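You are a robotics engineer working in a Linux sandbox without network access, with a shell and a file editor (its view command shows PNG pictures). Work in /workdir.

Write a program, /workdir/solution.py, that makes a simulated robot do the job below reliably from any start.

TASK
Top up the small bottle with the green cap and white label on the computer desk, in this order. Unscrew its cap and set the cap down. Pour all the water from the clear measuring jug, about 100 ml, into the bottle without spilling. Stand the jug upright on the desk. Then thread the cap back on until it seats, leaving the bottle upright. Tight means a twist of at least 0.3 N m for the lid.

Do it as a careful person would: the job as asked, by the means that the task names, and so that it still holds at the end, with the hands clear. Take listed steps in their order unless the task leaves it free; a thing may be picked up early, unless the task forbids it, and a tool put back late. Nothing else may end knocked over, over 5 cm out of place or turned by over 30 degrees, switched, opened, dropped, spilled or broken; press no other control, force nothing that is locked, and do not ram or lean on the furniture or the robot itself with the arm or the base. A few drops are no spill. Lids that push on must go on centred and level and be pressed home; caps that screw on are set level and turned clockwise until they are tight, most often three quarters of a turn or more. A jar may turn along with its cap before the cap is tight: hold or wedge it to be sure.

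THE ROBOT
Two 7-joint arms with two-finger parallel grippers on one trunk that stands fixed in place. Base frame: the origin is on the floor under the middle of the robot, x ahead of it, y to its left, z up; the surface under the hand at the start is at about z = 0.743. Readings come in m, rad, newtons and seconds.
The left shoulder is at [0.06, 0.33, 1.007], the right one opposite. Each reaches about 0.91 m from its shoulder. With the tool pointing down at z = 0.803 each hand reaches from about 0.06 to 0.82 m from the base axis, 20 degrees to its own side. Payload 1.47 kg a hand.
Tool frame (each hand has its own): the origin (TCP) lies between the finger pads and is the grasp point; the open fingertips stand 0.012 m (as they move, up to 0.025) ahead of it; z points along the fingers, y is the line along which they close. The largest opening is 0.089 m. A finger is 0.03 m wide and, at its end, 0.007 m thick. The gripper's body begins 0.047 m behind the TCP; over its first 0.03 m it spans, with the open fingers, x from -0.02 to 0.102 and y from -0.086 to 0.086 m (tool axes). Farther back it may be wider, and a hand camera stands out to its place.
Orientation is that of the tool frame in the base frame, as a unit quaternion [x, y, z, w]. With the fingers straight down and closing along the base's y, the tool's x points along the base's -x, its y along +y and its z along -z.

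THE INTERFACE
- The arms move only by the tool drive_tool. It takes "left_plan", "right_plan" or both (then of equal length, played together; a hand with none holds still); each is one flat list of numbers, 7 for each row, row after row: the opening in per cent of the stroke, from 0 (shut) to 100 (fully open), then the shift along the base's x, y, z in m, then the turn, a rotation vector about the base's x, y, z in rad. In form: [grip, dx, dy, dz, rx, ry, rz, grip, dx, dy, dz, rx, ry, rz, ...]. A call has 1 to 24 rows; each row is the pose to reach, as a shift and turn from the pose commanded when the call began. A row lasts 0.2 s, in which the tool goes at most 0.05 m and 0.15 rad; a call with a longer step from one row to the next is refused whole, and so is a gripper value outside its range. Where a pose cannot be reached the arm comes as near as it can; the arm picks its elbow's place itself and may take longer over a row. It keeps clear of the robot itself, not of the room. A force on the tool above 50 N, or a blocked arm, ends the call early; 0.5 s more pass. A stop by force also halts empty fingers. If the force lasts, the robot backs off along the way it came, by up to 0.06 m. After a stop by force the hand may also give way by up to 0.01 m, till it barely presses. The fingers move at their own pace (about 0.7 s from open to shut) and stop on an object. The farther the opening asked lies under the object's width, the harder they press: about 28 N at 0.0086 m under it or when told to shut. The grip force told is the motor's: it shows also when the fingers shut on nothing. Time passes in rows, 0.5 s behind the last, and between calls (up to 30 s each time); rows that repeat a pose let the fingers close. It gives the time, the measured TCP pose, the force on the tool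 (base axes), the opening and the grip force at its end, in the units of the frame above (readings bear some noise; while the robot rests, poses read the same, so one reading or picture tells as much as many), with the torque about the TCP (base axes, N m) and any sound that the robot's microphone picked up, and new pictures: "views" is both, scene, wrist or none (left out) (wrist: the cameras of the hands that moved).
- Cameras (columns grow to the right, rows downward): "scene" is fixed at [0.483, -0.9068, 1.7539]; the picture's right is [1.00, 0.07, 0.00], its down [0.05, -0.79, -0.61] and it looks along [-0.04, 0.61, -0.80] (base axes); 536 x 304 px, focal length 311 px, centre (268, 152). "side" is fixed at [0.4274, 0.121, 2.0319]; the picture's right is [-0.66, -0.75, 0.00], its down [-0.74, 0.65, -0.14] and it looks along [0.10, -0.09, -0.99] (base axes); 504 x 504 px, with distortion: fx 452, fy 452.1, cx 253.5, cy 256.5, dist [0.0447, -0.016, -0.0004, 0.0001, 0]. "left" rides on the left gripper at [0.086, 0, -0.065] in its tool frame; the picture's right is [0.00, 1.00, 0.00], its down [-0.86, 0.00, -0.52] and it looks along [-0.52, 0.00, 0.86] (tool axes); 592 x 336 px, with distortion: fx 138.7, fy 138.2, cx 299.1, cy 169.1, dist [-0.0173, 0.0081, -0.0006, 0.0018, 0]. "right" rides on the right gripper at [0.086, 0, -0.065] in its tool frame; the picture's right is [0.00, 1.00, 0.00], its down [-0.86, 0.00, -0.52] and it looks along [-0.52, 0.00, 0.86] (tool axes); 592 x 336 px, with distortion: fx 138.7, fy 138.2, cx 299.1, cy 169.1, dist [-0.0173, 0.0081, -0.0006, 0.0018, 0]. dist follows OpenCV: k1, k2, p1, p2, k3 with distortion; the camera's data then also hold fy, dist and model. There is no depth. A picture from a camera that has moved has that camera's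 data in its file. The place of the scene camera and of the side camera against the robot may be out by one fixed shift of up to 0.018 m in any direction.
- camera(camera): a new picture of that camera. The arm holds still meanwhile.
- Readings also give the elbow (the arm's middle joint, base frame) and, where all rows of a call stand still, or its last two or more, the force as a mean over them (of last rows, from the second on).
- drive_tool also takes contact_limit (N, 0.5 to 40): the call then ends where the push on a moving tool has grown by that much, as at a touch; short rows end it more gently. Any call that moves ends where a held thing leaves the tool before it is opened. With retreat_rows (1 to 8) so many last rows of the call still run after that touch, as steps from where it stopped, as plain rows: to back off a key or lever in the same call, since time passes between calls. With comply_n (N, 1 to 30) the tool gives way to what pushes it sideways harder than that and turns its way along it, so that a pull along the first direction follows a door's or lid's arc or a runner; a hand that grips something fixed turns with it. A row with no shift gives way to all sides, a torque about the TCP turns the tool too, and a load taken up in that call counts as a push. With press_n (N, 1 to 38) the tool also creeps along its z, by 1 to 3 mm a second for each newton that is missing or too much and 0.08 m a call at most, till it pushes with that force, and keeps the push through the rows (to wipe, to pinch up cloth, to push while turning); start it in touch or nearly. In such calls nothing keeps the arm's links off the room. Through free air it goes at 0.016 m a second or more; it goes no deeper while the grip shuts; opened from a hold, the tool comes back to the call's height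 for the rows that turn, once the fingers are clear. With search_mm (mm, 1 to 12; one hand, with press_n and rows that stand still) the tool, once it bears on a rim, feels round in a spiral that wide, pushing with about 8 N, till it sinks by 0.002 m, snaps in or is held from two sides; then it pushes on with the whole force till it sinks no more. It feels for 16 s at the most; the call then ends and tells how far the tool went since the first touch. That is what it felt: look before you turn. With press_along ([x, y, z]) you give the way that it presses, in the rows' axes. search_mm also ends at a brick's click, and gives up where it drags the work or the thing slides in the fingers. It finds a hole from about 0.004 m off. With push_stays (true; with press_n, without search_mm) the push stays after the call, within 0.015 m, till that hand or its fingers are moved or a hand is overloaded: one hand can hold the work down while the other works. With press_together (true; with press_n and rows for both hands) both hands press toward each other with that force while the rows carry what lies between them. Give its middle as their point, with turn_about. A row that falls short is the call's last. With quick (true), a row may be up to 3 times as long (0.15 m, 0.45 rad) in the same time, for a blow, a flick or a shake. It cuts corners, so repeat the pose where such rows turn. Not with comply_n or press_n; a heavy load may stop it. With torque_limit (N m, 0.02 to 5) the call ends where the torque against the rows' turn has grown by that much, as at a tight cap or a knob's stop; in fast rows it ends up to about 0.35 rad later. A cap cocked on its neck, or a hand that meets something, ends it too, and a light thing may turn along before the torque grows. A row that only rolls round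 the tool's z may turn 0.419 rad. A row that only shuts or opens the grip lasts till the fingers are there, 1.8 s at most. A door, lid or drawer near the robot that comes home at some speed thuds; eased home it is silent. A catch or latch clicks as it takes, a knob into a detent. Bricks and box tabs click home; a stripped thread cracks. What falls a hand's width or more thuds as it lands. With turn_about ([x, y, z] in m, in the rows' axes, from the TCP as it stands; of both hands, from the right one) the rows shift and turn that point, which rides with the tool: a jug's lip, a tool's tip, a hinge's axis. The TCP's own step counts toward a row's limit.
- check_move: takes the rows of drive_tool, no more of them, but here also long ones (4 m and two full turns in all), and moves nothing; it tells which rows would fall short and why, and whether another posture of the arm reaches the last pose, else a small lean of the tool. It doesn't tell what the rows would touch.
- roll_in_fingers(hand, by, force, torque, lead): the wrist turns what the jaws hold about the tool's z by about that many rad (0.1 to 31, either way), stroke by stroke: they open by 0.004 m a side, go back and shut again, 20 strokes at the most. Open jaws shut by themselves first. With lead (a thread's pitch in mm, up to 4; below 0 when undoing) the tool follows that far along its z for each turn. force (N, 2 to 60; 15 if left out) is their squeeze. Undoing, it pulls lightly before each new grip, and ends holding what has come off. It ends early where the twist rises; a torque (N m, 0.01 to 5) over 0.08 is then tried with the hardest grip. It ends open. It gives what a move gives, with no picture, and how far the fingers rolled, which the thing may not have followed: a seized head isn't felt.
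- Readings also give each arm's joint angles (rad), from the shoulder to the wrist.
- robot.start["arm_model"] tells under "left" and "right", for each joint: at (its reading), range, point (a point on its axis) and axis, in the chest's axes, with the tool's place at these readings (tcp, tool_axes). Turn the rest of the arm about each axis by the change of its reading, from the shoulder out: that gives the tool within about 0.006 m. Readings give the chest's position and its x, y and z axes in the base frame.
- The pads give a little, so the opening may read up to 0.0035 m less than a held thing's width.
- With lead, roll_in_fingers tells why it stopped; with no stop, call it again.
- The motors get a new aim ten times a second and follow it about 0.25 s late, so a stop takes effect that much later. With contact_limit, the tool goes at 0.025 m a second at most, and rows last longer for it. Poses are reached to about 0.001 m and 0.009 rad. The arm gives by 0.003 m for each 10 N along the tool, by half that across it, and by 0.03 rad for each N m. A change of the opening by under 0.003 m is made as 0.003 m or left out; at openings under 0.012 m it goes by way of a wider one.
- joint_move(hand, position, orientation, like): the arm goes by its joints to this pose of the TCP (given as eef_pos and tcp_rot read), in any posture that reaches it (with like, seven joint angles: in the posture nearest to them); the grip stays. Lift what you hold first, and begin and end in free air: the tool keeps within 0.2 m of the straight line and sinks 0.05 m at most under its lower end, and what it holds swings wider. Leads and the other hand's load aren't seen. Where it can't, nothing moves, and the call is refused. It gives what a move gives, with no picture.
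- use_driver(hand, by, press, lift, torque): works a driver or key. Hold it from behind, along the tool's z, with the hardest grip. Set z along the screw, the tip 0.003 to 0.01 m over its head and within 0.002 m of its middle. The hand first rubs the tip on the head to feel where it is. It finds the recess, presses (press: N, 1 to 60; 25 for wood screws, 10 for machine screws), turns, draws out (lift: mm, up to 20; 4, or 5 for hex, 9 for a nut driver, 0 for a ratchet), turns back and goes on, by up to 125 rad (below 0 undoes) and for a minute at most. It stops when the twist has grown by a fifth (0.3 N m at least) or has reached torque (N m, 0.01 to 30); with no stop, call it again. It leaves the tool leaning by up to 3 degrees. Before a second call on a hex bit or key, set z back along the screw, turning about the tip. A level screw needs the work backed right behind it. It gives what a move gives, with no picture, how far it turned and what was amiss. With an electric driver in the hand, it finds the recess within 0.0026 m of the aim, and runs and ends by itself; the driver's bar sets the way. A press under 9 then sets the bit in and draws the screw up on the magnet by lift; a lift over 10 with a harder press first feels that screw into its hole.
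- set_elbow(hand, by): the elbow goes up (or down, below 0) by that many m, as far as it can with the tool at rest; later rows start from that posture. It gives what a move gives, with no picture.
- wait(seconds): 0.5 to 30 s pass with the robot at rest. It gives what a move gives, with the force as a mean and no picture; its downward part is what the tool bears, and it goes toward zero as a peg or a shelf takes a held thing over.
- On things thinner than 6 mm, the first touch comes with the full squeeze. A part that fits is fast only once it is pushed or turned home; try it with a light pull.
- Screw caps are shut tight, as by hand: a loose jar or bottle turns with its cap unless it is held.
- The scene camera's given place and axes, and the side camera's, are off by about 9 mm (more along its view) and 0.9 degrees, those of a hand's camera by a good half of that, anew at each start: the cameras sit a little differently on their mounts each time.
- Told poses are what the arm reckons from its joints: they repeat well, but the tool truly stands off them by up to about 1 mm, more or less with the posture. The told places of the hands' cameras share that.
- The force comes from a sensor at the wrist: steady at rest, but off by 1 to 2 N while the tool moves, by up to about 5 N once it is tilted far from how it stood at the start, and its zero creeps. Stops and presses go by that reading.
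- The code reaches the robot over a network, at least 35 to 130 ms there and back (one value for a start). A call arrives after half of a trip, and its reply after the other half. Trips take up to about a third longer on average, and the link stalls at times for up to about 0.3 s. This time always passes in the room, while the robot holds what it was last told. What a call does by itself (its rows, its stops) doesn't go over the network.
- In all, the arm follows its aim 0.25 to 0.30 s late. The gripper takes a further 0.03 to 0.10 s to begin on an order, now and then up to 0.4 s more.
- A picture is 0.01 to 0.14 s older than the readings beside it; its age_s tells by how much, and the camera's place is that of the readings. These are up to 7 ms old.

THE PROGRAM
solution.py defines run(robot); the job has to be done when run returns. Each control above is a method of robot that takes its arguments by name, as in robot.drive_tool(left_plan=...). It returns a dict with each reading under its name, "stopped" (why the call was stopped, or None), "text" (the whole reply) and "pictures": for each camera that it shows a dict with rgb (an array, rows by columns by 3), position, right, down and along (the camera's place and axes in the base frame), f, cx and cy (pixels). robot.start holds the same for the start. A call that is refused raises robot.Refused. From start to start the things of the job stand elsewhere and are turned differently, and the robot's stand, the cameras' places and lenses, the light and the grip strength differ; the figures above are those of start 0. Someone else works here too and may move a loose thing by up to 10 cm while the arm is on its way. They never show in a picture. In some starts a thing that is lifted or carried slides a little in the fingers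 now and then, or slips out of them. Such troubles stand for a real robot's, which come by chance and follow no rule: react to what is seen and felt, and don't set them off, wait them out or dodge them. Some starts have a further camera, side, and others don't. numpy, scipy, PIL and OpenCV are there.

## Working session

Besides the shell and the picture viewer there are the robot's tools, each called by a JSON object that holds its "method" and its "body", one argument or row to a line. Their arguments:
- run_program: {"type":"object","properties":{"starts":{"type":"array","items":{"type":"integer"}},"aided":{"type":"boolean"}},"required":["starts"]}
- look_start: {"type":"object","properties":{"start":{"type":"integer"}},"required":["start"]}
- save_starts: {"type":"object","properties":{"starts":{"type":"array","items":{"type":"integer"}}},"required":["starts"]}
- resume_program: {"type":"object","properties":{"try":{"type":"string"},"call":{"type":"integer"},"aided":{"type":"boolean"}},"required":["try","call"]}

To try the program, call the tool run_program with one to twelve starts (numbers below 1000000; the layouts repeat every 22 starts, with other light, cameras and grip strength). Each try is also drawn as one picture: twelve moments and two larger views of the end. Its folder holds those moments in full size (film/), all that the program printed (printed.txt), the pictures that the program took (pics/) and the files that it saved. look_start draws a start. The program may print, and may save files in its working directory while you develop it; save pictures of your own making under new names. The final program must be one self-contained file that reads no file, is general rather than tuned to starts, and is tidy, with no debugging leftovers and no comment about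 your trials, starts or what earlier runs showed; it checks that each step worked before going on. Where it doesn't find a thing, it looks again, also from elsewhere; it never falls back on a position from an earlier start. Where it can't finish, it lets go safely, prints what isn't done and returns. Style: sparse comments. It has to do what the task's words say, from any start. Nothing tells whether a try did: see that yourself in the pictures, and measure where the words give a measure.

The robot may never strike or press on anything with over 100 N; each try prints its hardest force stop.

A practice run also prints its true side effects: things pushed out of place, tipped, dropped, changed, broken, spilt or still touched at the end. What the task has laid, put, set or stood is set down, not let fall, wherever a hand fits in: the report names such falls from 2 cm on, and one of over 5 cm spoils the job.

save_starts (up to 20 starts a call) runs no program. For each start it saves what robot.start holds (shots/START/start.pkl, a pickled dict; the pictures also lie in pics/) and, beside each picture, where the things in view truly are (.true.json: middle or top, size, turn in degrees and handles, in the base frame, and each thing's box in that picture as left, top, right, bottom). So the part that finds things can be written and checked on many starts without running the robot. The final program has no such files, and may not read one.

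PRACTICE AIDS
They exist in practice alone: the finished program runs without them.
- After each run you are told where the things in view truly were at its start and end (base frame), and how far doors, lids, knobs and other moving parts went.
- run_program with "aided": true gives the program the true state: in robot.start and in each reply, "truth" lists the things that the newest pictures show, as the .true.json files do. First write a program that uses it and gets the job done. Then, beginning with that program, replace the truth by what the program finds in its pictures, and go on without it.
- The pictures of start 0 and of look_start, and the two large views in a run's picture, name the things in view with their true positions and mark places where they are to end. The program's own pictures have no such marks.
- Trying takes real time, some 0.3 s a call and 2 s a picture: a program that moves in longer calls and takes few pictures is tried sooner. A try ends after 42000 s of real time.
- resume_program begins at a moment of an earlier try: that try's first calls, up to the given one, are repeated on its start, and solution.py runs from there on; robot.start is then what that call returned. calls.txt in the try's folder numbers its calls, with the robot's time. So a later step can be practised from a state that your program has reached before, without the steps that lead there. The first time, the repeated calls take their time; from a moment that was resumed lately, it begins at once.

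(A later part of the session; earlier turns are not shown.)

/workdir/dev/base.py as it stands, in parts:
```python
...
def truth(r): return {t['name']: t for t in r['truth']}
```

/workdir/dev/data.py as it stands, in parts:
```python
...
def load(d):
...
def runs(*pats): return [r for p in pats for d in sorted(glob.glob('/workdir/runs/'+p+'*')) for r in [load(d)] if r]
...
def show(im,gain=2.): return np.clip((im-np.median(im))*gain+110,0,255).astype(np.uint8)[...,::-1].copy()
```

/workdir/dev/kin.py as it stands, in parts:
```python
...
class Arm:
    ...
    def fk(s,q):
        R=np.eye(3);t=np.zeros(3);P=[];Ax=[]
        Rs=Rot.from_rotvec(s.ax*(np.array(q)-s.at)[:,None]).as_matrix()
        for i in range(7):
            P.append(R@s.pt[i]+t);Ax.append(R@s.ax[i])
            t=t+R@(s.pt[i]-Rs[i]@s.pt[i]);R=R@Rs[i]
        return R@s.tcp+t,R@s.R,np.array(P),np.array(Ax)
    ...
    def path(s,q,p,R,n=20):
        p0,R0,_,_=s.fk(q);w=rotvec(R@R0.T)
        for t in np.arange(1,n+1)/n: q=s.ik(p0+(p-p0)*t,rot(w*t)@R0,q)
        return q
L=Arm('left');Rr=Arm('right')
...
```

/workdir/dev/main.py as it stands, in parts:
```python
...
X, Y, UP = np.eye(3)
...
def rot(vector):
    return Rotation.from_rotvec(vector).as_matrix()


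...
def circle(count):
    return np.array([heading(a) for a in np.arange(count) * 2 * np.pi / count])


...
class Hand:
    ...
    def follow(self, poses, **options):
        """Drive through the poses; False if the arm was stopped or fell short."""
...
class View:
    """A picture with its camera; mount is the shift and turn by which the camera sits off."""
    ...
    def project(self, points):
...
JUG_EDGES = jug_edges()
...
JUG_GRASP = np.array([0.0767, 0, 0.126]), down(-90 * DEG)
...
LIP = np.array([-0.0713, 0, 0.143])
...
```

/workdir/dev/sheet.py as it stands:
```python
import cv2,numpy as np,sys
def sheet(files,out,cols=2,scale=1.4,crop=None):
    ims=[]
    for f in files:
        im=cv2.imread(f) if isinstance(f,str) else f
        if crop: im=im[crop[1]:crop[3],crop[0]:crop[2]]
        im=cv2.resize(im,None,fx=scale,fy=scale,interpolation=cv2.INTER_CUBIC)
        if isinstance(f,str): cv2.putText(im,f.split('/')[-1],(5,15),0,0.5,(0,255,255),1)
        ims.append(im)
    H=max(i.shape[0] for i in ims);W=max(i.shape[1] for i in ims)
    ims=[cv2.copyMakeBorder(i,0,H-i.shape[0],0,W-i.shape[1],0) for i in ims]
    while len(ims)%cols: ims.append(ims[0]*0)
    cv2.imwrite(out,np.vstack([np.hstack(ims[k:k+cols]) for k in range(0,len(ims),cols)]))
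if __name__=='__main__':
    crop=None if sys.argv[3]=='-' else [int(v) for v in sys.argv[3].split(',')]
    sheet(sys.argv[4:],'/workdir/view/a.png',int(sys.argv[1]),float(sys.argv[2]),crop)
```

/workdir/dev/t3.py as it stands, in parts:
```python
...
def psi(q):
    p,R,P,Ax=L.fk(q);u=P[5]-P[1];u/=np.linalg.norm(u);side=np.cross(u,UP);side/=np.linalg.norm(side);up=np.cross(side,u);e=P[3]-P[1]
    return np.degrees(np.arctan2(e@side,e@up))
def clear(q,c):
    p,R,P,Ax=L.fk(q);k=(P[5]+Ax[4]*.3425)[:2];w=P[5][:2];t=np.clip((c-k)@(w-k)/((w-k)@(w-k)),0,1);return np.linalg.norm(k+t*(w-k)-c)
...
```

View /workdir/view/a.png

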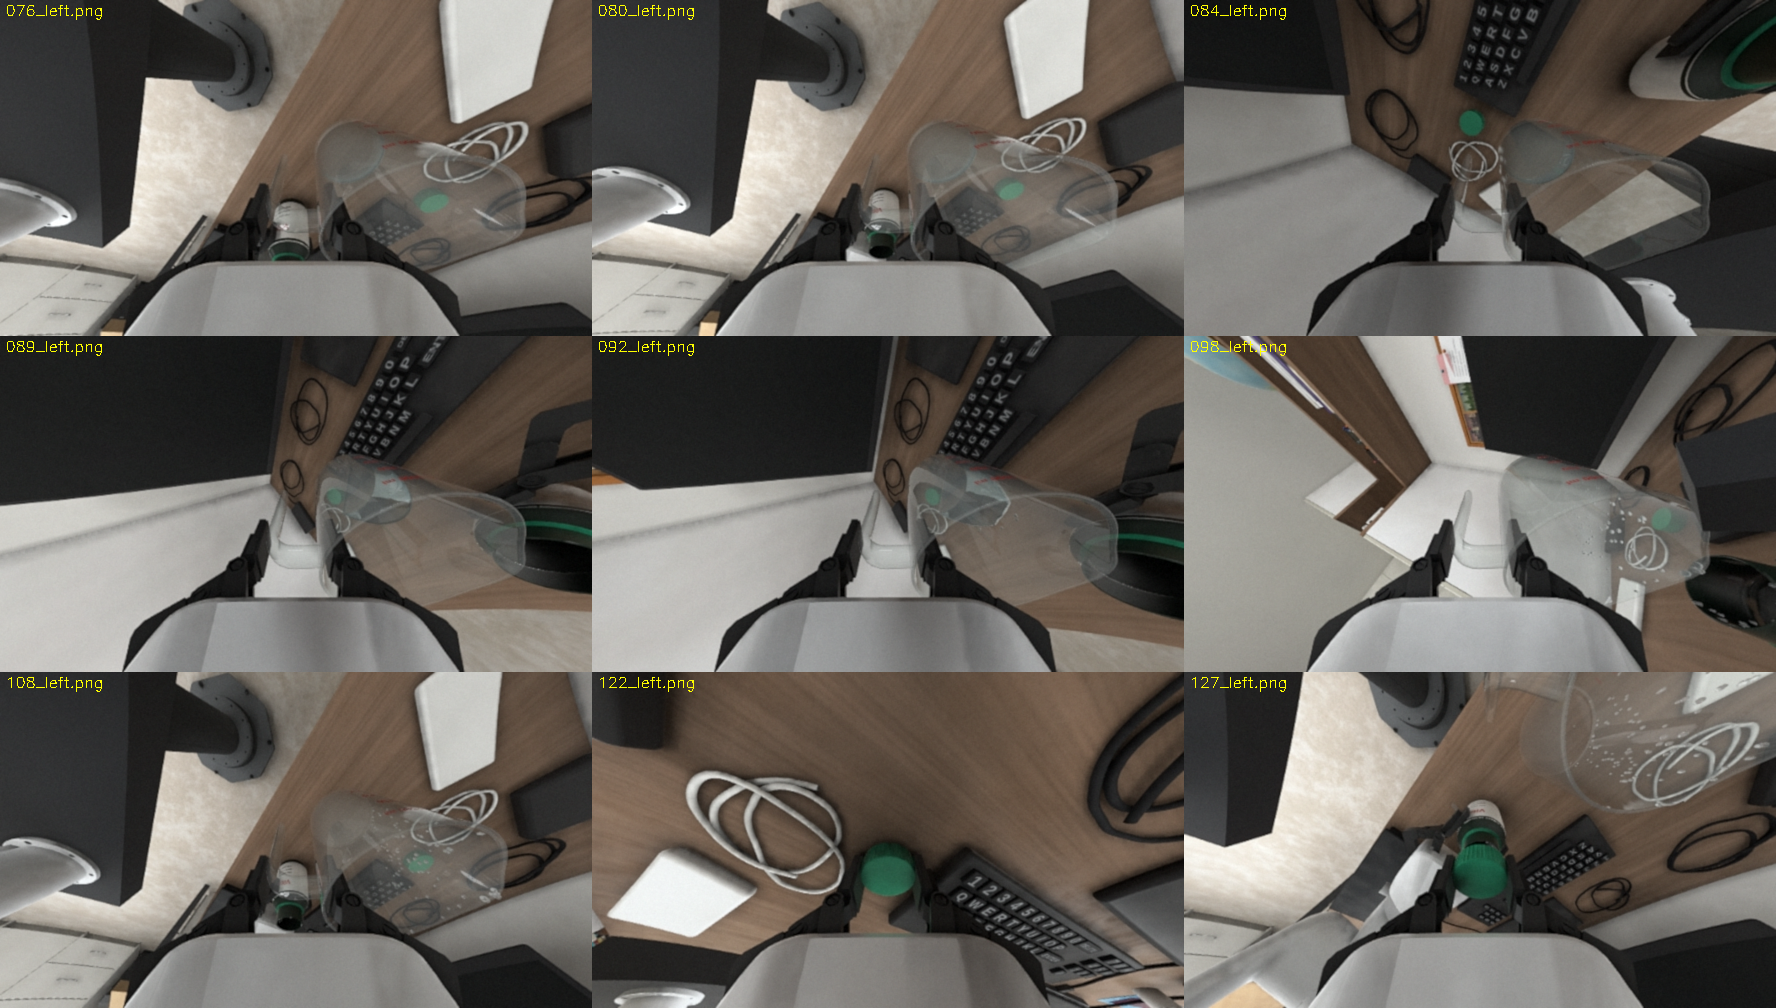

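```bash
cd /workdir/dev && cat > t9.py <<'E'
from data import *
import sys
for r in runs(*sys.argv[1:]):
    print(r['name'])
    for l in r['log']:
        if l.get('call')=='camera' and l['tag'] and l['tag'][:4] in('pour','stan','scre'):
            rp=l['reply'];T={t['name']:t for t in rp.get('truth') or []}
            if 'left_eef_pos' not in rp: print(rp.keys());break
            p=np.array(rp['left_eef_pos']);R=Rotation.from_quat(rp['left_tcp_rot']).as_matrix()
            for nm in('measuring jug','lid'):
                if nm in T and abs(rp['left_width']-(.0496 if nm[0]=='m' else .045))<.003:
                    t=T[nm];print(' ',l['n'],l['args']['camera'],nm,(np.array(t['centre'])-p)@R*1000,rp['left_width'],{k:v for k,v in t.items() if k not in('name','centre','box','boxes')})
E
python3 t9.py 018_start7 018_start17 018_start0 | cut -c1-260
```

```text
018_start7
dict_keys(['stopped', 'text', 'taken', 'truth', 'pictures'])
018_start17
dict_keys(['stopped', 'text', 'taken', 'truth', 'pictures'])
018_start0
dict_keys(['stopped', 'text', 'taken', 'truth', 'pictures'])
```

```bash
cd /workdir/dev && cat > t9.py <<'E'
from data import *
import sys
for r in runs(*sys.argv[1:]):
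    print(r['name'])
    for l in r['log']:
        if 'call' not in l: continue
        if 'left_eef_pos' in l['reply']: rp=l['reply']
        if l.get('call')=='camera' and l['tag'] and l['tag'][:4] in('pour','stan','scre','sett') and l['args']['camera']=='left':
            T={t['name']:t for t in l['reply'].get('truth') or []}
            p=np.array(rp['left_eef_pos']);R=Rotation.from_quat(rp['left_tcp_rot']).as_matrix()
            for nm in('measuring jug','lid'):
                if nm in T and abs(rp['left_width']-(.0496 if nm[0]=='m' else .045))<.0025:
                    t=T[nm];print(' ',l['n'],nm[-3:],(np.array(t['centre'])-p)@R*1000,rp['left_width'],{k:v for k,v in t.items() if k not in('name','centre','box','boxes','size','handles')})
E
python3 t9.py 018_start7 018_start17 018_start0 | cut -c1-200; python3 -c "
import pickle
l=pickle.load(open('/workdir/runs/018_start7/log.pkl','rb'))
for x in l:
    if x.get('n')==78 and 'call' in x: print([t for t in x['reply']['truth'] if t['name'] in('measuring jug','vitamin bottle')], x['reply']['text'][:300], x['reply']['taken'])
    if x.get('n')==77 and 'call' in x: print(x['reply'].keys())
"
```

```text
018_start7
  60 jug [ 0.4 61.9 53.2] 0.0497 {'yaw': -145.0, 'tilt': 0, 'foot_top_z': [0.743, 0.888]}
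  63 jug [ 0.5 61.6 53.2] 0.0497 {'yaw': -145.0, 'tilt': 0, 'foot_top_z': [0.778, 0.924]}
  66 jug [-0.4 61.7 53.5] 0.0497 {'yaw': 24.0, 'tilt': 15, 'foot_top_z': [0.783, 0.968]}
  70 jug [-0.3 61.2 53.6] 0.0497 {'yaw': 24.0, 'tilt': 50, 'foot_top_z': [0.797, 1.024]}
  73 jug [ 0.9 61.9 53.9] 0.0497 {'yaw': 24.0, 'tilt': 57, 'foot_top_z': [0.791, 1.016]}
  78 jug [ 0.5 61.  53.6] 0.0497 {'yaw': -154.0, 'tilt': 118, 'foot_top_z': [0.867, 1.09]}
  86 jug [ 1.5 59.2 59.3] 0.0491 {'yaw': -147.0, 'tilt': 4, 'foot_top_z': [0.766, 0.923]}
  98 lid [ 1.9  0.3 16.2] 0.0452 {'yaw': 168.0, 'tilt': 0, 'foot_top_z': [0.743, 0.763]}
  102 lid [ 2.6 -0.2 13.9] 0.0452 {'yaw': -96.0, 'tilt': 0, 'foot_top_z': [0.882, 0.902]}
018_start17
  60 jug [ 0.7 61.7 53.3] 0.0496 {'yaw': 154.0, 'tilt': 0, 'foot_top_z': [0.743, 0.888]}
  63 jug [ 1.5 61.1 53.8] 0.0496 {'yaw': 154.0, 'tilt': 0, 'foot_top_z': [0.777, 0.923]}
  65 jug [-0.2 61.4 54.2] 0.0496 {'yaw': 25.0, 'tilt': 15, 'foot_top_z': [0.783, 0.968]}
  69 jug [ 1.3 59.8 60.9] 0.0492 {'yaw': 22.0, 'tilt': 53, 'foot_top_z': [0.794, 1.022]}
  73 jug [ 0.8 60.3 60.3] 0.0492 {'yaw': 22.0, 'tilt': 59, 'foot_top_z': [0.79, 1.016]}
  78 jug [ 1.1 60.1 60. ] 0.0492 {'yaw': -151.0, 'tilt': 120, 'foot_top_z': [0.866, 1.093]}
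  87 jug [ 2.8 58.3 64.1] 0.0488 {'yaw': 149.0, 'tilt': 5, 'foot_top_z': [0.76, 0.921]}
  99 lid [ 1.4  0.4 15.3] 0.0456 {'yaw': -155.0, 'tilt': 0, 'foot_top_z': [0.743, 0.763]}
  103 lid [ 1.7  0.8 12.6] 0.0448 {'yaw': -123.0, 'tilt': 0, 'foot_top_z': [0.882, 0.902]}
018_start0
  60 jug [ 0.2 62.2 52.5] 0.0495 {'yaw': 12.0, 'tilt': 0, 'foot_top_z': [0.743, 0.888]}
  63 jug [-0.1 62.1 52.8] 0.0495 {'yaw': 12.0, 'tilt': 0, 'foot_top_z': [0.778, 0.924]}
  65 jug [ 0.8 61.7 52.9] 0.0495 {'yaw': 25.0, 'tilt': 14, 'foot_top_z': [0.784, 0.968]}
  69 jug [ 0.3 61.2 53.4] 0.0495 {'yaw': 24.0, 'tilt': 49, 'foot_top_z': [0.798, 1.024]}
  72 jug [-0.1 61.6 53.3] 0.0495 {'yaw': 24.0, 'tilt': 57, 'foot_top_z': [0.791, 1.017]}
  77 jug [ 0.6 62.  53.6] 0.0495 {'yaw': -154.0, 'tilt': 118, 'foot_top_z': [0.867, 1.089]}
  84 jug [ 0.3 61.4 53. ] 0.0495 {'yaw': 13.0, 'tilt': 0, 'foot_top_z': [0.778, 0.924]}
  97 lid [ 2.6  0.2 15. ] 0.0456 {'yaw': 149.0, 'tilt': 0, 'foot_top_z': [0.743, 0.763]}
  101 lid [ 2.5 -0.6 14.4] 0.0456 {'yaw': -111.0, 'tilt': 0, 'foot_top_z': [0.879, 0.9]}
dict_keys(['stopped', 'text', 'time_s', 'left_eef_pos', 'left_tcp_rot', 'left_contact_force', 'left_mean force', 'left_moment', 'left_width', 'left_grasp_force', 'left_joint angles', 'left_elbow', 'right_eef_pos', 'right_tcp_rot', 'right_contact_force', 'right_mean force', 'right_moment', 'right_width', 'right_grasp_force', 'right_joint angles', 'right_elbow', "left joints allow a turn about the tool's z of", 'chest position', 'chest axes', 'truth', 'pictures'])
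[{'name': 'vitamin bottle', 'centre': [0.486, -0.048, 0.805], 'size': [0.062, 0.062, 0.123], 'yaw': -92.0, 'tilt': 0, 'foot_top_z': [0.743, 0.866]}, {'name': 'measuring jug', 'centre': [0.516, -0.035, 0.979], 'size': [0.173, 0.12, 0.145], 'yaw': -154.0, 'tilt': 118, 'foot_top_z': [0.867, 1.09], 'handles': [[0.477, -0.054, 1.046]]}] taken 
```

```bash
cd /workdir/dev && cat t3.py kin.py t4.py; python3 - <<'E'
import pickle
l=pickle.load(open('/workdir/runs/018_start7/log.pkl','rb'))
print([j['range'] for j in l[0]['reply']['arm_model']['left']['joints']] if 'joints' in l[0]['reply']['arm_model']['left'] else l[0]['reply']['arm_model']['left'].keys())
E
```

```text
from kin import *
import sys
def psi(q):
    p,R,P,Ax=L.fk(q);u=P[5]-P[1];u/=np.linalg.norm(u);side=np.cross(u,UP);side/=np.linalg.norm(side);up=np.cross(side,u);e=P[3]-P[1]
    return np.degrees(np.arctan2(e@side,e@up))
def clear(q,c):
    p,R,P,Ax=L.fk(q);k=(P[5]+Ax[4]*.3425)[:2];w=P[5][:2];t=np.clip((c-k)@(w-k)/((w-k)@(w-k)),0,1);return np.linalg.norm(k+t*(w-k)-c)
if __name__=='__main__':
  for s in sys.argv[1:]:
    log=[l for l in pickle.load(open(f'../runs/{s}/log.pkl','rb')) if 'call' in l and 'left_joint angles' in l['reply']]
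    D=[t for t in log[0]['reply']['truth'] if t['name']=='desk top'][0]['top'];c=np.array([D[0]-.29,D[1]+.49]);out=[]
    for a,b in zip(log,log[1:]):
        qa,qb=np.array(a['reply']['left_joint angles']),np.array(b['reply']['left_joint angles'])
        if np.abs(qa-qb).max()<.15: continue
        q=qa;p0,R0,_,_=L.fk(q)
        if 'left_plan' in b['args']:
            for r in np.reshape(b['args']['left_plan'],(-1,7)): q=L.path(q,p0+r[1:4],rot(r[4:])@R0,2)
        out.append(f"{b['tag'] if b['call']=='drive_tool' else b['call']}:{psi(qb):.0f}({psi(q):.0f}) c{clear(qb,c)*100:.0f} q6={qb[5]:.1f}")
    print(s,f"start {psi(log[0]['reply']['left_joint angles']):.0f} c{clear(log[0]['reply']['left_joint angles'],c)*100:.0f}",' | '.join(out))
from base import *
S0=pickle.load(open('/workdir/shots/0/start.pkl','rb'))
class Arm:
    def __init__(s,h):
        m=S0['arm_model'][h]; s.at=np.array(m['at']); s.pt=np.array(m['point'])+S0['chest position']; s.ax=np.array(m['axis']); s.ax/=np.linalg.norm(s.ax,axis=1)[:,None]
        s.tcp=np.array(m['tcp'])+S0['chest position']; s.R=np.array(m['tool_axes']).T; s.rng=np.array(m['range'])
    def fk(s,q):
        R=np.eye(3);t=np.zeros(3);P=[];Ax=[]
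        Rs=Rot.from_rotvec(s.ax*(np.array(q)-s.at)[:,None]).as_matrix()
        for i in range(7):
            P.append(R@s.pt[i]+t);Ax.append(R@s.ax[i])
            t=t+R@(s.pt[i]-Rs[i]@s.pt[i]);R=R@Rs[i]
        return R@s.tcp+t,R@s.R,np.array(P),np.array(Ax)
    def ik(s,p,R,q,it=30):
        q=np.array(q,float)
        for _ in range(it):
            p0,R0,P,Ax=s.fk(q);e=np.r_[p-p0,rotvec(R@R0.T)*.3]
            if np.linalg.norm(e)<1e-4:break
            J=np.vstack([np.cross(Ax,p0-P).T,Ax.T*.3])
            d=J.T@np.linalg.solve(J@J.T+1e-4*np.eye(6),e);q+=d*min(1,.3/np.abs(d).max())
        return q
    def path(s,q,p,R,n=20):
        p0,R0,_,_=s.fk(q);w=rotvec(R@R0.T)
        for t in np.arange(1,n+1)/n: q=s.ik(p0+(p-p0)*t,rot(w*t)@R0,q)
        return q
L=Arm('left');Rr=Arm('right')
if __name__=='__main__':
    print(Rr.fk([2.59, -1.574, -2.337, 2.546, -0.833, -1.206, -1.145])[:3])
    for b in [(.353,-.03),(.419,-.005),(.569,-.161),(.506,.027),(.641,-.02),(.416,-.074),(.40,-.16)]:
        b=np.array([*b,.81])
        for h in (70,90):
            a=np.radians(h)
            q=Rr.path(Rr.at,b-heading(a)*.08+UP*.2,down(np.pi))
            q0=q.copy()
            for s in (1,):
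                q=Rr.path(q0,b-heading(a)*.08+UP*.2,down(a))
                q=Rr.path(q,b-heading(a)*.08+UP*.1,level(a,.1));q1=Rr.path(q,b-heading(a)*.08,level(a,.1));q=Rr.path(q1,b,level(a,.1))
                print('R',b[:2],h,q1.round(2),q.round(2),Rr.fk(q)[2][[3,5]].round(2).tolist())
        for d in (160,180):
            a=np.radians(d); tip=b+UP*.075; ax=np.cross(UP,heading(a))
            q=L.at
            for t in (0,35,70,105):
                Rt=rot(ax*np.radians(t))
                q=L.path(q,tip+Rt@(-heading(a)*.16-UP*.02),Rt@down(a))
                if t in(0,105):print('   L',d,t,q.round(2),L.fk(q)[2][[3,5]].round(2).tolist())
from t3 import *
import json, main as M
DEG=np.pi/180
def lay(s):
    T={}
    for c in ('side','scene','left','right'):
        try: T.update({t['name']:t for t in json.load(open(f'../shots/{s}/pics/000_{c}.true.json'))['things']})
        except FileNotFoundError: pass
    y=T['measuring jug']['yaw']*DEG;j=np.array(T['measuring jug']['centre'])-heading(y)*.014;j[2]=.743
    D=T['desk top']['top'];return M.at_height(T['lid']['centre'],.869),j,(y-255*DEG)%(2*np.pi)+255*DEG,np.array([D[0]-.29,D[1]+.49])
def swivel(q,want):
    p,R,_,_=L.fk(q)
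    for _ in range(80):
        e=want-psi(q)
        if abs(e)<.5:break
        _,_,P,Ax=L.fk(q);n=np.linalg.svd(np.vstack([np.cross(Ax,p-P).T,Ax.T]))[2][-1]
        g=(psi(q+n*1e-3)-psi(q))/1e-3;q=L.ik(p,R,q+n*np.clip(e/g,-.2,.2))
    return q
def pose(lip,yaw,tilt):
    J=rot(yaw*UP)@rot(-tilt*M.Y);return lip+J@(M.GRASP[0]-M.LIP),J@M.GRASP[1]
def ways(b,j,y,PY,SB):
    be=(np.arctan2(*(j-b)[1::-1])+90*DEG)%(2*np.pi)-90*DEG;far=M.apart(j,b);out=[]
    for t in np.linspace(0,1,25):
        mid=M.at_height(b,.778)+np.interp(t,[0,.15,1],[far,max(far,.16),.15])*heading(be+(SB-be)*t);yaw=y+(2*np.pi+PY-y)*np.interp(t,[.1,1],[0,1])
        lip=mid+rot(yaw*UP)@M.LIP;out.append(pose(lip,yaw,15*DEG*t*t))
    over=M.at_height(b,.888)+.014*heading(PY)
    inn=[pose(lip+(over-lip)*[t,t,t*t],PY,np.interp(t,[0,.8,1],[15,45,52])*DEG) for t in np.linspace(0,1,10)]
    return out,inn,[pose(over-.02*UP,PY,t*DEG) for t in np.arange(55,116,5)]
if __name__=='__main__':
  PY,SB,P0,P1=[float(v) for v in sys.argv[1:]]
  for s in range(22):
    b,j,y,c=lay(s);A,B,C=ways(b,j,y,PY*DEG,SB*DEG)
    q=L.path([1.3,.3,-.9,2,.3,1.1,0],A[0][0],down(0),6)
    for t in np.linspace(2*np.pi,y-90*DEG,8): q=L.ik(A[0][0],down(t),q)
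    q=swivel(q,P0+.12*np.degrees(y-2*np.pi-PY*DEG));o=f'{s:2} q7 {q[6]:5.2f} '
    for k,W in enumerate((A,B,C)):
        Q=[]
        if k==2 and psi(q)>P1: q=swivel(q,P1)
        for p,R in W: q=L.path(q,p,R,2);Q.append(q)
        Q=np.array(Q);o+=f'| psi {psi(q):4.0f} c {min(clear(q,c) for q in Q)*100:3.0f} q6 {Q[:,5].min():4.1f} q4 {Q[:,3].min():3.1f} dq {np.abs(np.diff(Q,axis=0)).max():.2f} '
    print(o,q.round(1))
dict_keys(['at', 'range', 'point', 'axis', 'slides', 'tcp', 'tool_axes'])
```

```bash
cd /workdir/dev && python3 - <<'E'
from t3 import *
print(L.rng.tolist())
for s in ('018_start0','018_start8','018_start21','018_start1'):
    log=[l for l in pickle.load(open(f'../runs/{s}/log.pkl','rb')) if 'call' in l and 'left_joint angles' in l['reply']]
    D=[t for t in log[0]['reply']['truth'] if t['name']=='desk top'][0]['top'];c=np.array([D[0]-.29,D[1]+.49]);out=[]
    for a,b in zip(log,log[1:]):
        qa,qb=np.array(a['reply']['left_joint angles']),np.array(b['reply']['left_joint angles'])
        if np.abs(qa-qb)[:6].max()<.15: continue
        q=qa;p0,R0,_,_=L.fk(q)
        if 'left_plan' in b['args']:
            for r in np.reshape(b['args']['left_plan'],(-1,7)): q=L.path(q,p0+r[1:4],rot(r[4:])@R0,2)
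        tilt=np.degrees(np.arccos(-L.fk(qb)[1][2,2]))
        out.append(f"{b['n']}{b['tag'][:3] if b['call']=='drive_tool' else b['call'][:5]} t{tilt:.0f}:{psi(qb):.0f}({psi(q):.0f}) c{clear(qb,c)*100:.0f} q1={qb[0]:.1f} q6={qb[5]:.1f}")
    print(s,' | '.join(out))
E
```

```text
[[-3.05433, 3.05433], [-2.02458, 2.05949], [-3.05433, 3.05433], [-0.05236, 3.15905], [-3.05433, 3.05433], [-1.65806, 3.10669], [-3.05433, 3.05433]]
018_start0 3joint t0:40(-19) c30 q1=2.1 q6=1.4 | 6fin t0:59(60) c34 q1=1.9 q6=1.5 | 8fin t0:78(78) c40 q1=2.1 q6=1.7 | 10fin t0:87(87) c37 q1=1.9 q6=1.8 | 20set_e t0:54(87) c36 q1=2.0 q6=1.4 | 23fin t0:28(27) c21 q1=2.3 q6=1.2 | 25uns t0:42(42) c34 q1=2.0 q6=1.2 | 29uns t0:59(59) c35 q1=2.0 q6=1.3 | 31uns t0:41(41) c34 q1=2.0 q6=1.1 | 33uns t0:58(58) c35 q1=2.0 q6=1.3 | 35uns t0:42(41) c34 q1=2.0 q6=1.1 | 37uns t0:59(59) c35 q1=2.0 q6=1.3 | 39uns t0:41(41) c34 q1=2.0 q6=1.1 | 41uns t0:59(59) c35 q1=2.0 q6=1.3 | 44set t0:43(44) c31 q1=1.3 q6=1.4 | 45set t0:45(43) c34 q1=1.3 q6=1.1 | 49set t0:43(43) c31 q1=1.3 q6=1.4 | 50set_e t0:59(43) c34 q1=1.4 q6=1.5 | 51pou t0:28(26) c18 q1=1.8 q6=1.2 | 53pou t0:32(31) c21 q1=1.5 q6=1.2 | 64pou t15:37(37) c21 q1=1.8 q6=0.9 | 67pou t50:67(67) c36 q1=2.1 q6=0.7 | 68set_e t50:26(67) c31 q1=2.1 q6=0.7 | 74pou t91:52(62) c44 q1=2.4 q6=0.9 | 75pou t118:39(67) c50 q1=2.2 q6=1.6 | 79sta t62:11(11) c31 q1=2.0 q6=1.0 | 80sta t50:9(9) c27 q1=1.8 q6=0.9 | 81set_e t50:59(9) c35 q1=2.2 q6=0.6 | 82sta t0:24(24) c20 q1=1.3 q6=1.0 | 91scr t0:49(49) c33 q1=1.4 q6=1.4 | 93scr t0:49(50) c34 q1=1.4 q6=1.2 | 98scr t0:49(49) c33 q1=1.4 q6=1.4 | 99scr t0:65(65) c35 q1=2.0 q6=1.5 | 105scr t1:44(48) c35 q1=2.0 q6=1.2 | 107scr t0:61(61) c35 q1=2.0 q6=1.3 | 109scr t0:41(44) c34 q1=2.0 q6=1.1 | 111scr t0:58(59) c35 q1=2.0 q6=1.3 | 113scr t0:39(41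) c34 q1=2.0 q6=1.1
018_start8 3joint t0:40(-29) c34 q1=2.2 q6=1.4 | 6fin t0:59(60) c37 q1=2.0 q6=1.4 | 8fin t0:80(79) c44 q1=2.2 q6=1.7 | 10fin t0:88(89) c41 q1=2.0 q6=1.8 | 20set_e t0:55(88) c39 q1=2.1 q6=1.4 | 21fin t0:51(51) c29 q1=2.0 q6=1.4 | 23fin t0:32(32) c25 q1=2.5 q6=1.2 | 25uns t0:42(42) c37 q1=2.2 q6=1.2 | 29uns t0:60(60) c39 q1=2.1 q6=1.3 | 31uns t0:42(42) c38 q1=2.1 q6=1.1 | 33uns t0:59(60) c39 q1=2.1 q6=1.3 | 35uns t0:42(41) c38 q1=2.1 q6=1.1 | 37uns t0:60(60) c39 q1=2.1 q6=1.3 | 39uns t0:41(41) c37 q1=2.1 q6=1.1 | 41uns t0:60(60) c39 q1=2.1 q6=1.3 | 44set t0:34(35) c34 q1=1.3 q6=1.3 | 45set t0:36(36) c36 q1=1.3 q6=1.0 | 49set t0:34(35) c34 q1=1.3 q6=1.3 | 50set_e t0:58(34) c38 q1=1.5 q6=1.5 | 51pou t0:31(31) c22 q1=1.9 q6=1.2 | 53pou t0:32(31) c27 q1=1.6 q6=1.2 | 64pou t15:44(44) c25 q1=1.9 q6=0.9 | 67pou t50:74(74) c40 q1=2.2 q6=0.7 | 68set_e t50:26(74) c34 q1=2.3 q6=0.7 | 74pou t91:48(64) c47 q1=2.5 q6=1.0 | 75pou t118:35(63) c53 q1=2.2 q6=1.6 | 79sta t62:2(3) c31 q1=2.1 q6=1.1 | 80sta t50:1(0) c28 q1=2.0 q6=0.9 | 81sta t8:-39(-45) c7 q1=2.0 q6=1.1
018_start21 3joint t0:42(-9) c36 q1=2.3 q6=1.4 | 6fin t0:60(61) c40 q1=2.1 q6=1.4 | 8fin t0:0(81) c27 q1=2.0 q6=1.1 | 20set_e t0:54(8) c43 q1=2.2 q6=1.4 | 21fin t0:48(47) c27 q1=2.2 q6=1.4 | 23fin t0:31(31) c22 q1=2.6 q6=1.2 | 25uns tnan:41(42) c39 q1=2.3 q6=1.2 | 29uns t0:58(59) c42 q1=2.2 q6=1.3 | 31uns t0:40(39) c40 q1=2.2 q6=1.1 | 33uns t0:59(59) c42 q1=2.2 q6=1.3 | 35uns tnan:40(41) c40 q1=2.2 q6=1.1 | 37uns t0:59(59) c42 q1=2.2 q6=1.3 | 39uns t0:41(41) c40 q1=2.2 q6=1.1 | 41uns t0:59(60) c42 q1=2.2 q6=1.3 | 44set tnan:32(31) c34 q1=1.8 q6=1.2 | 45set t0:35(35) c37 q1=1.6 q6=0.9 | 49set t0:31(31) c33 q1=1.8 q6=1.2 | 50set_e tnan:62(31) c38 q1=1.8 q6=1.5 | 51pou t0:31(30) c20 q1=2.2 q6=1.2 | 53pou t0:25(24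) c23 q1=1.9 q6=1.1 | 56set_e t0:34(24) c24 q1=1.8 q6=1.1 | 57pou t0:33(34) c25 q1=1.7 q6=1.0 | 65pou t15:52(52) c29 q1=2.1 q6=1.0 | 68pou t50:75(82) c43 q1=2.3 q6=0.8 | 69set_e t50:28(75) c37 q1=2.4 q6=0.8 | 75pou t91:27(60) c46 q1=2.4 q6=1.4 | 76pou t118:24(43) c52 q1=2.1 q6=1.9 | 80sta t62:3(4) c30 q1=1.8 q6=1.2 | 82sta t6:-16(-23) c11 q1=1.9 q6=0.9
018_start1 3joint t14:49(-2) c32 q1=1.2 q6=1.4 | 6fin t12:56(57) c34 q1=1.2 q6=1.4 | 8fin t8:61(63) c39 q1=1.4 q6=1.5 | 22set_e t4:56(67) c36 q1=1.3 q6=1.5 | 23fin t0:45(48) c28 q1=1.8 q6=1.4 | 25fin t0:19(17) c23 q1=2.0 q6=1.2 | 27uns t0:46(48) c34 q1=1.2 q6=1.5 | 33uns t0:47(46) c35 q1=1.2 q6=1.4 | 35uns t0:57(57) c36 q1=1.3 q6=1.5 | 37uns t0:47(47) c35 q1=1.2 q6=1.4 | 41uns t0:47(46) c35 q1=1.2 q6=1.4 | 43uns t0:57(56) c36 q1=1.3 q6=1.5 | 46set t0:42(42) c27 q1=1.1 q6=1.5 | 47set t0:44(42) c29 q1=1.1 q6=1.2 | 51set t0:43(44) c27 q1=1.1 q6=1.5 | 52pou t0:18(15) c22 q1=2.2 q6=1.1 | 54pou t0:15(15) c17 q1=1.9 q6=1.0 | 57set_e t0:49(16) c20 q1=1.9 q6=1.3 | 66pou t15:47(47) c26 q1=1.2 q6=1.2 | 69pou t50:68(69) c40 q1=1.5 q6=1.0 | 70set_e t50:32(68) c34 q1=1.3 q6=0.9 | 76pou t91:55(56) c46 q1=1.8 q6=1.0 | 77pou t118:70(70) c51 q1=1.9 q6=1.2 | 81sta t62:37(38) c38 q1=1.4 q6=0.9 | 82sta t50:30(31) c34 q1=1.2 q6=0.9 | 83set_e t50:60(30) c39 q1=1.5 q6=0.9 | 84sta t0:34(34) c19 q1=1.9 q6=1.1 | 90sta t0:33(34) c19 q1=1.9 q6=1.2 | 93scr t0:47(48) c28 q1=1.1 q6=1.5 | 95scr t0:48(47) c30 q1=1.2 q6=1.2 | 100scr t0:47(48) c28 q1=1.1 q6=1.5 | 101scr t0:60(61) c35 q1=1.2 q6=1.6 | 107scr t0:47(52) c35 q1=1.2 q6=1.4 | 111scr t0:41(45) c34 q1=1.2 q6=1.4 | 113scr t0:51(52) c36 q1=1.3 q6=1.4 | 115scr t0:37(40) c33 q1=1.2 q6=1.3<stdin>:12: RuntimeWarning: invalid value encountered in arccos
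```

```bash
cd /workdir
cd runs/018_start17/pics && ls | grep png | tr '\n' ' '
```

```text
000_left.png 000_right.png 000_scene.png 000_side.png 006_left.png 008_left.png 011_left.png 013_left.png 017_left.png 019_left.png 023_left.png 026_left.png 029_left.png 064_left.png 066_left.png 075_left.png 078_left.png 081_left.png 082_right.png 085_left.png 087_right.png 090_left.png 091_right.png 096_left.png 097_right.png 107_left.png 115_left.png 117_left.png 121_left.png 125_left.png 126_right.png 
```

```bash
cd /workdir/runs/018_start17/pics && python3 ../../../dev/sheet.py 2 2.8 240,90,560,280 078_left.png 081_left.png 085_left.png 090_left.png 096_left.png 107_left.png
```

```text
(no output)
```

View /workdir/view/a.png

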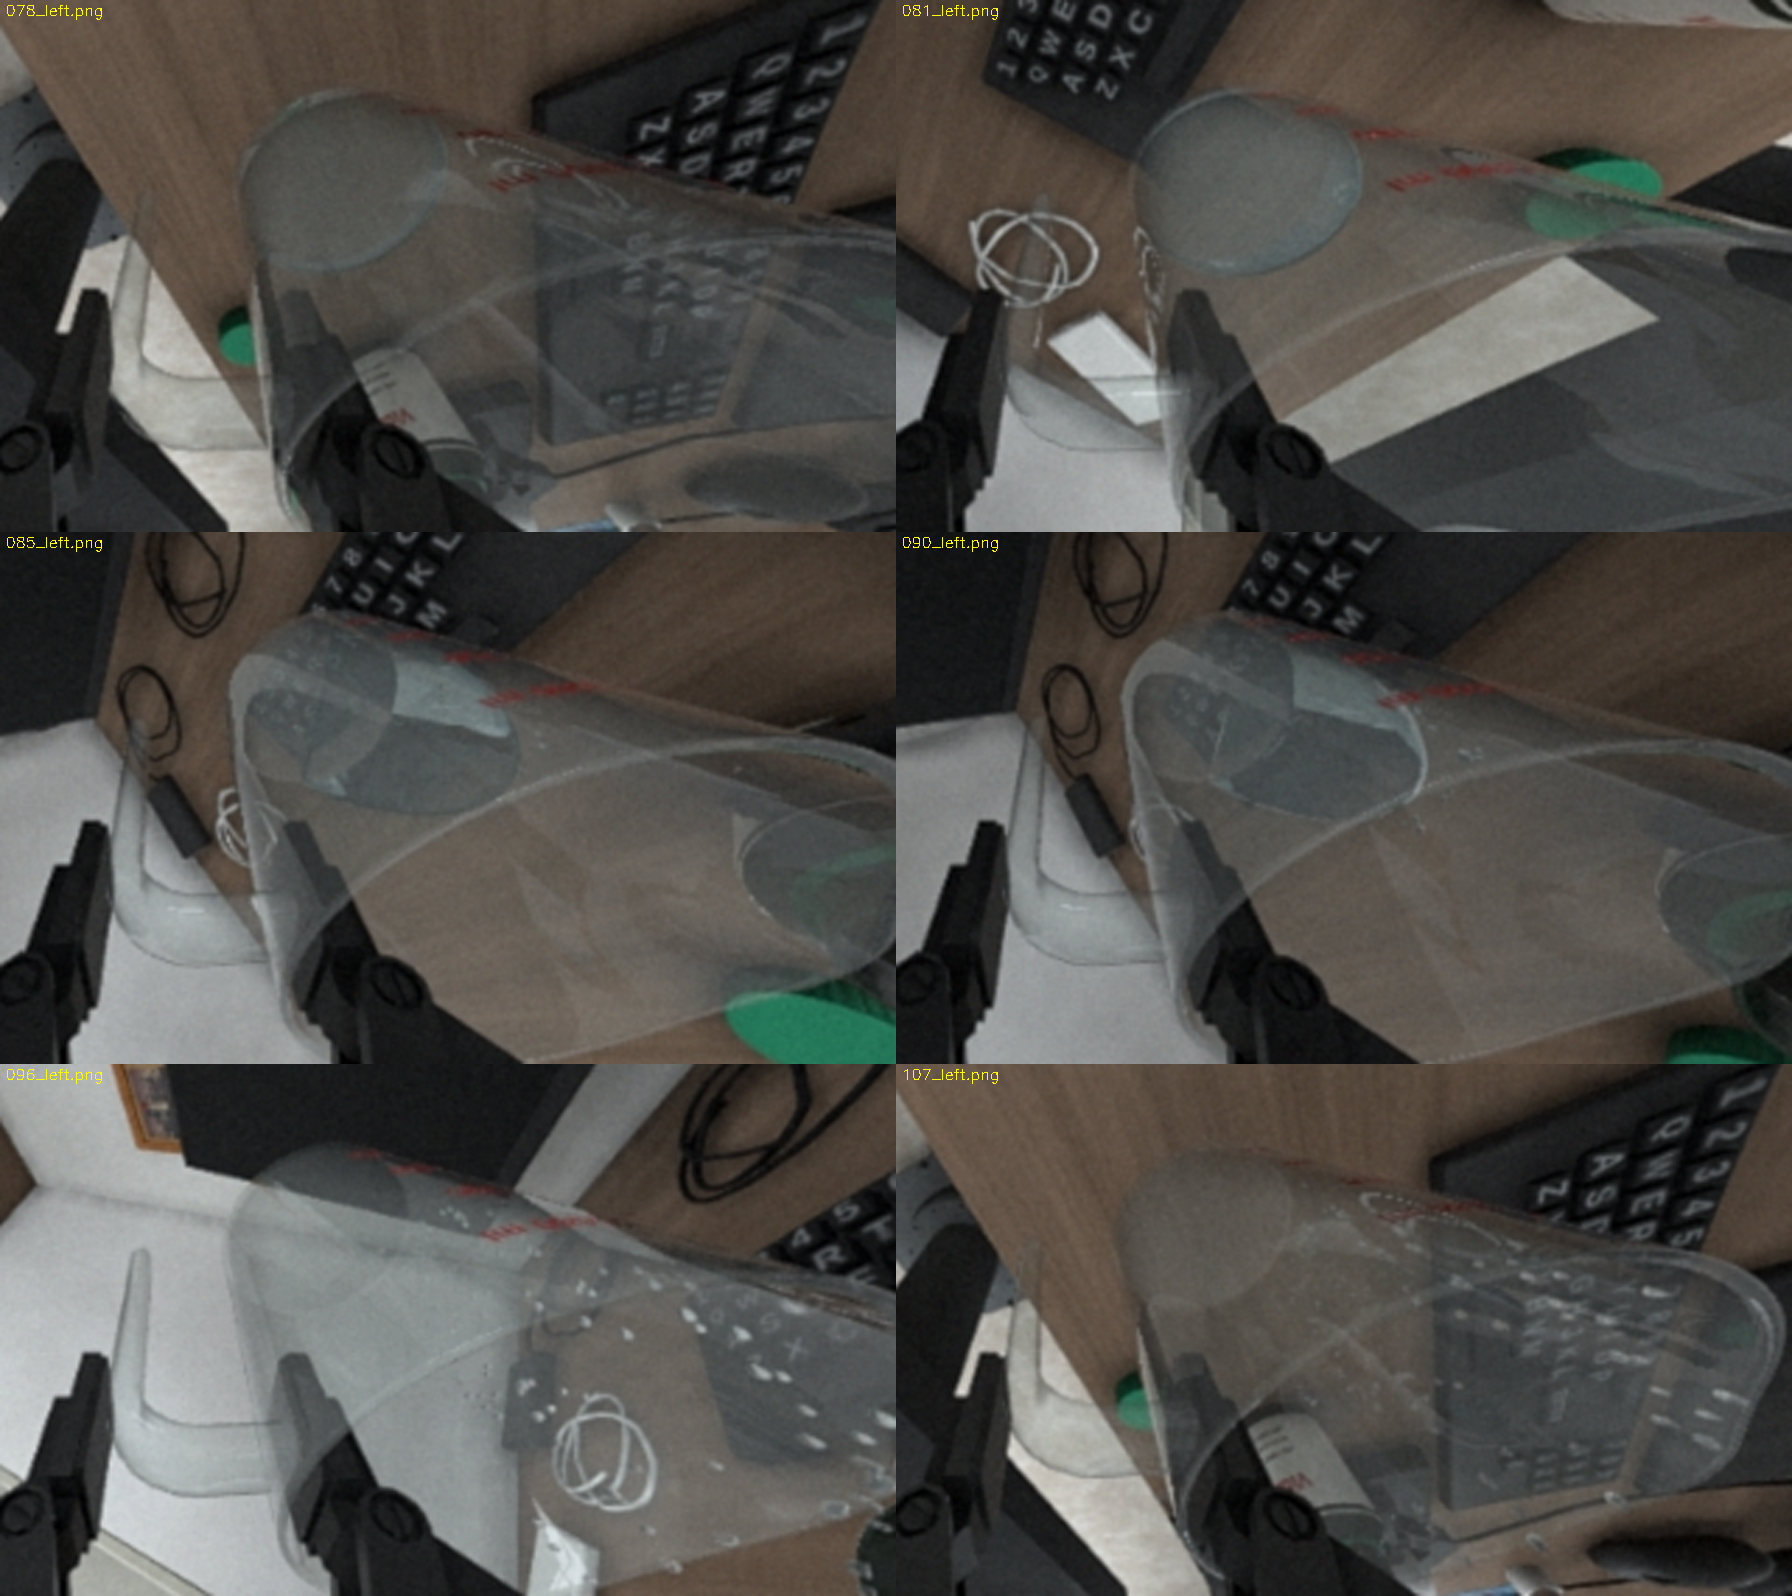

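```bash
cd /workdir/dev && cat > t10.py <<'E'
from data import *
import sys
def held(*pats):
    out=[]
    for r in runs(*pats):
        for l in r['log']:
            if 'call' not in l: continue
            if 'left_eef_pos' in l['reply']: rp=l['reply']
            if l.get('call')=='camera' and l['args']['camera']=='left' and abs(rp['left_width']-.0492)<.0015:
                T={t['name']:t for t in l['reply'].get('truth') or []}
                p=np.array(rp['left_eef_pos']);R=Rotation.from_quat(rp['left_tcp_rot']).as_matrix()
                out.append(dict(name=r['name'],n=l['n'],p=p,R=R,T=T.get('measuring jug'),w=rp['left_width'],view=View(l['reply']['pictures']['left'],r['mount'])))
    return out
def draw(v,strokes,crop=(240,90,592,300),s=2.5):
    im=cv2.resize(show(v.rgb.astype(float),1.5)[crop[1]:crop[3],crop[0]:crop[2]],None,fx=s,fy=s,interpolation=cv2.INTER_CUBIC)
    for q in (v.project(strokes.mean(-2))+.5-crop[:2])*s-.5: cv2.circle(im,tuple(np.round(q).astype(int).tolist()),1,(0,0,255),-1)
    return im
if __name__=='__main__':
    H=held('018');ims=[]
    for h in H:
        J=h['R']@JUG_GRASP[1].T;o=h['p']-J@JUG_GRASP[0]
        if h['T']['tilt'] in range(47,55): ims.append(draw(h['view'],o+JUG_EDGES@J.T));print(h['name'],h['view'].focal,h['view'].project(o+J@LIP))
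    sheet(ims,'../view/a.png',2,1)
    print([round(pickle.load(open(f'../shots/{s}/start.pkl','rb'))['pictures']['left']['f']) for s in range(40)])
E
python3 t10.py
```

```text
018_start0 [138.7 138.2] [520.3 236.3]
018_start1 [138.7 138.2] [557.4 250.7]
018_start17 [138.7 138.2] [569.1 258.6]
018_start21 [138.7 138.2] [555.6 256.2]
018_start7 [138.7 138.2] [508.3 230.8]
018_start8 [138.7 138.2] [567.8 256.9]
[139, 139, 139, 139, 139, 139, 139, 139, 139, 139, 139, 139, 139, 139, 139, 139, 139, 139, 139, 139, 139, 139, 139, 139, 139, 139, 139, 139, 139, 139, 139, 139, 139, 139, 139, 139, 139, 139, 139, 139]
```

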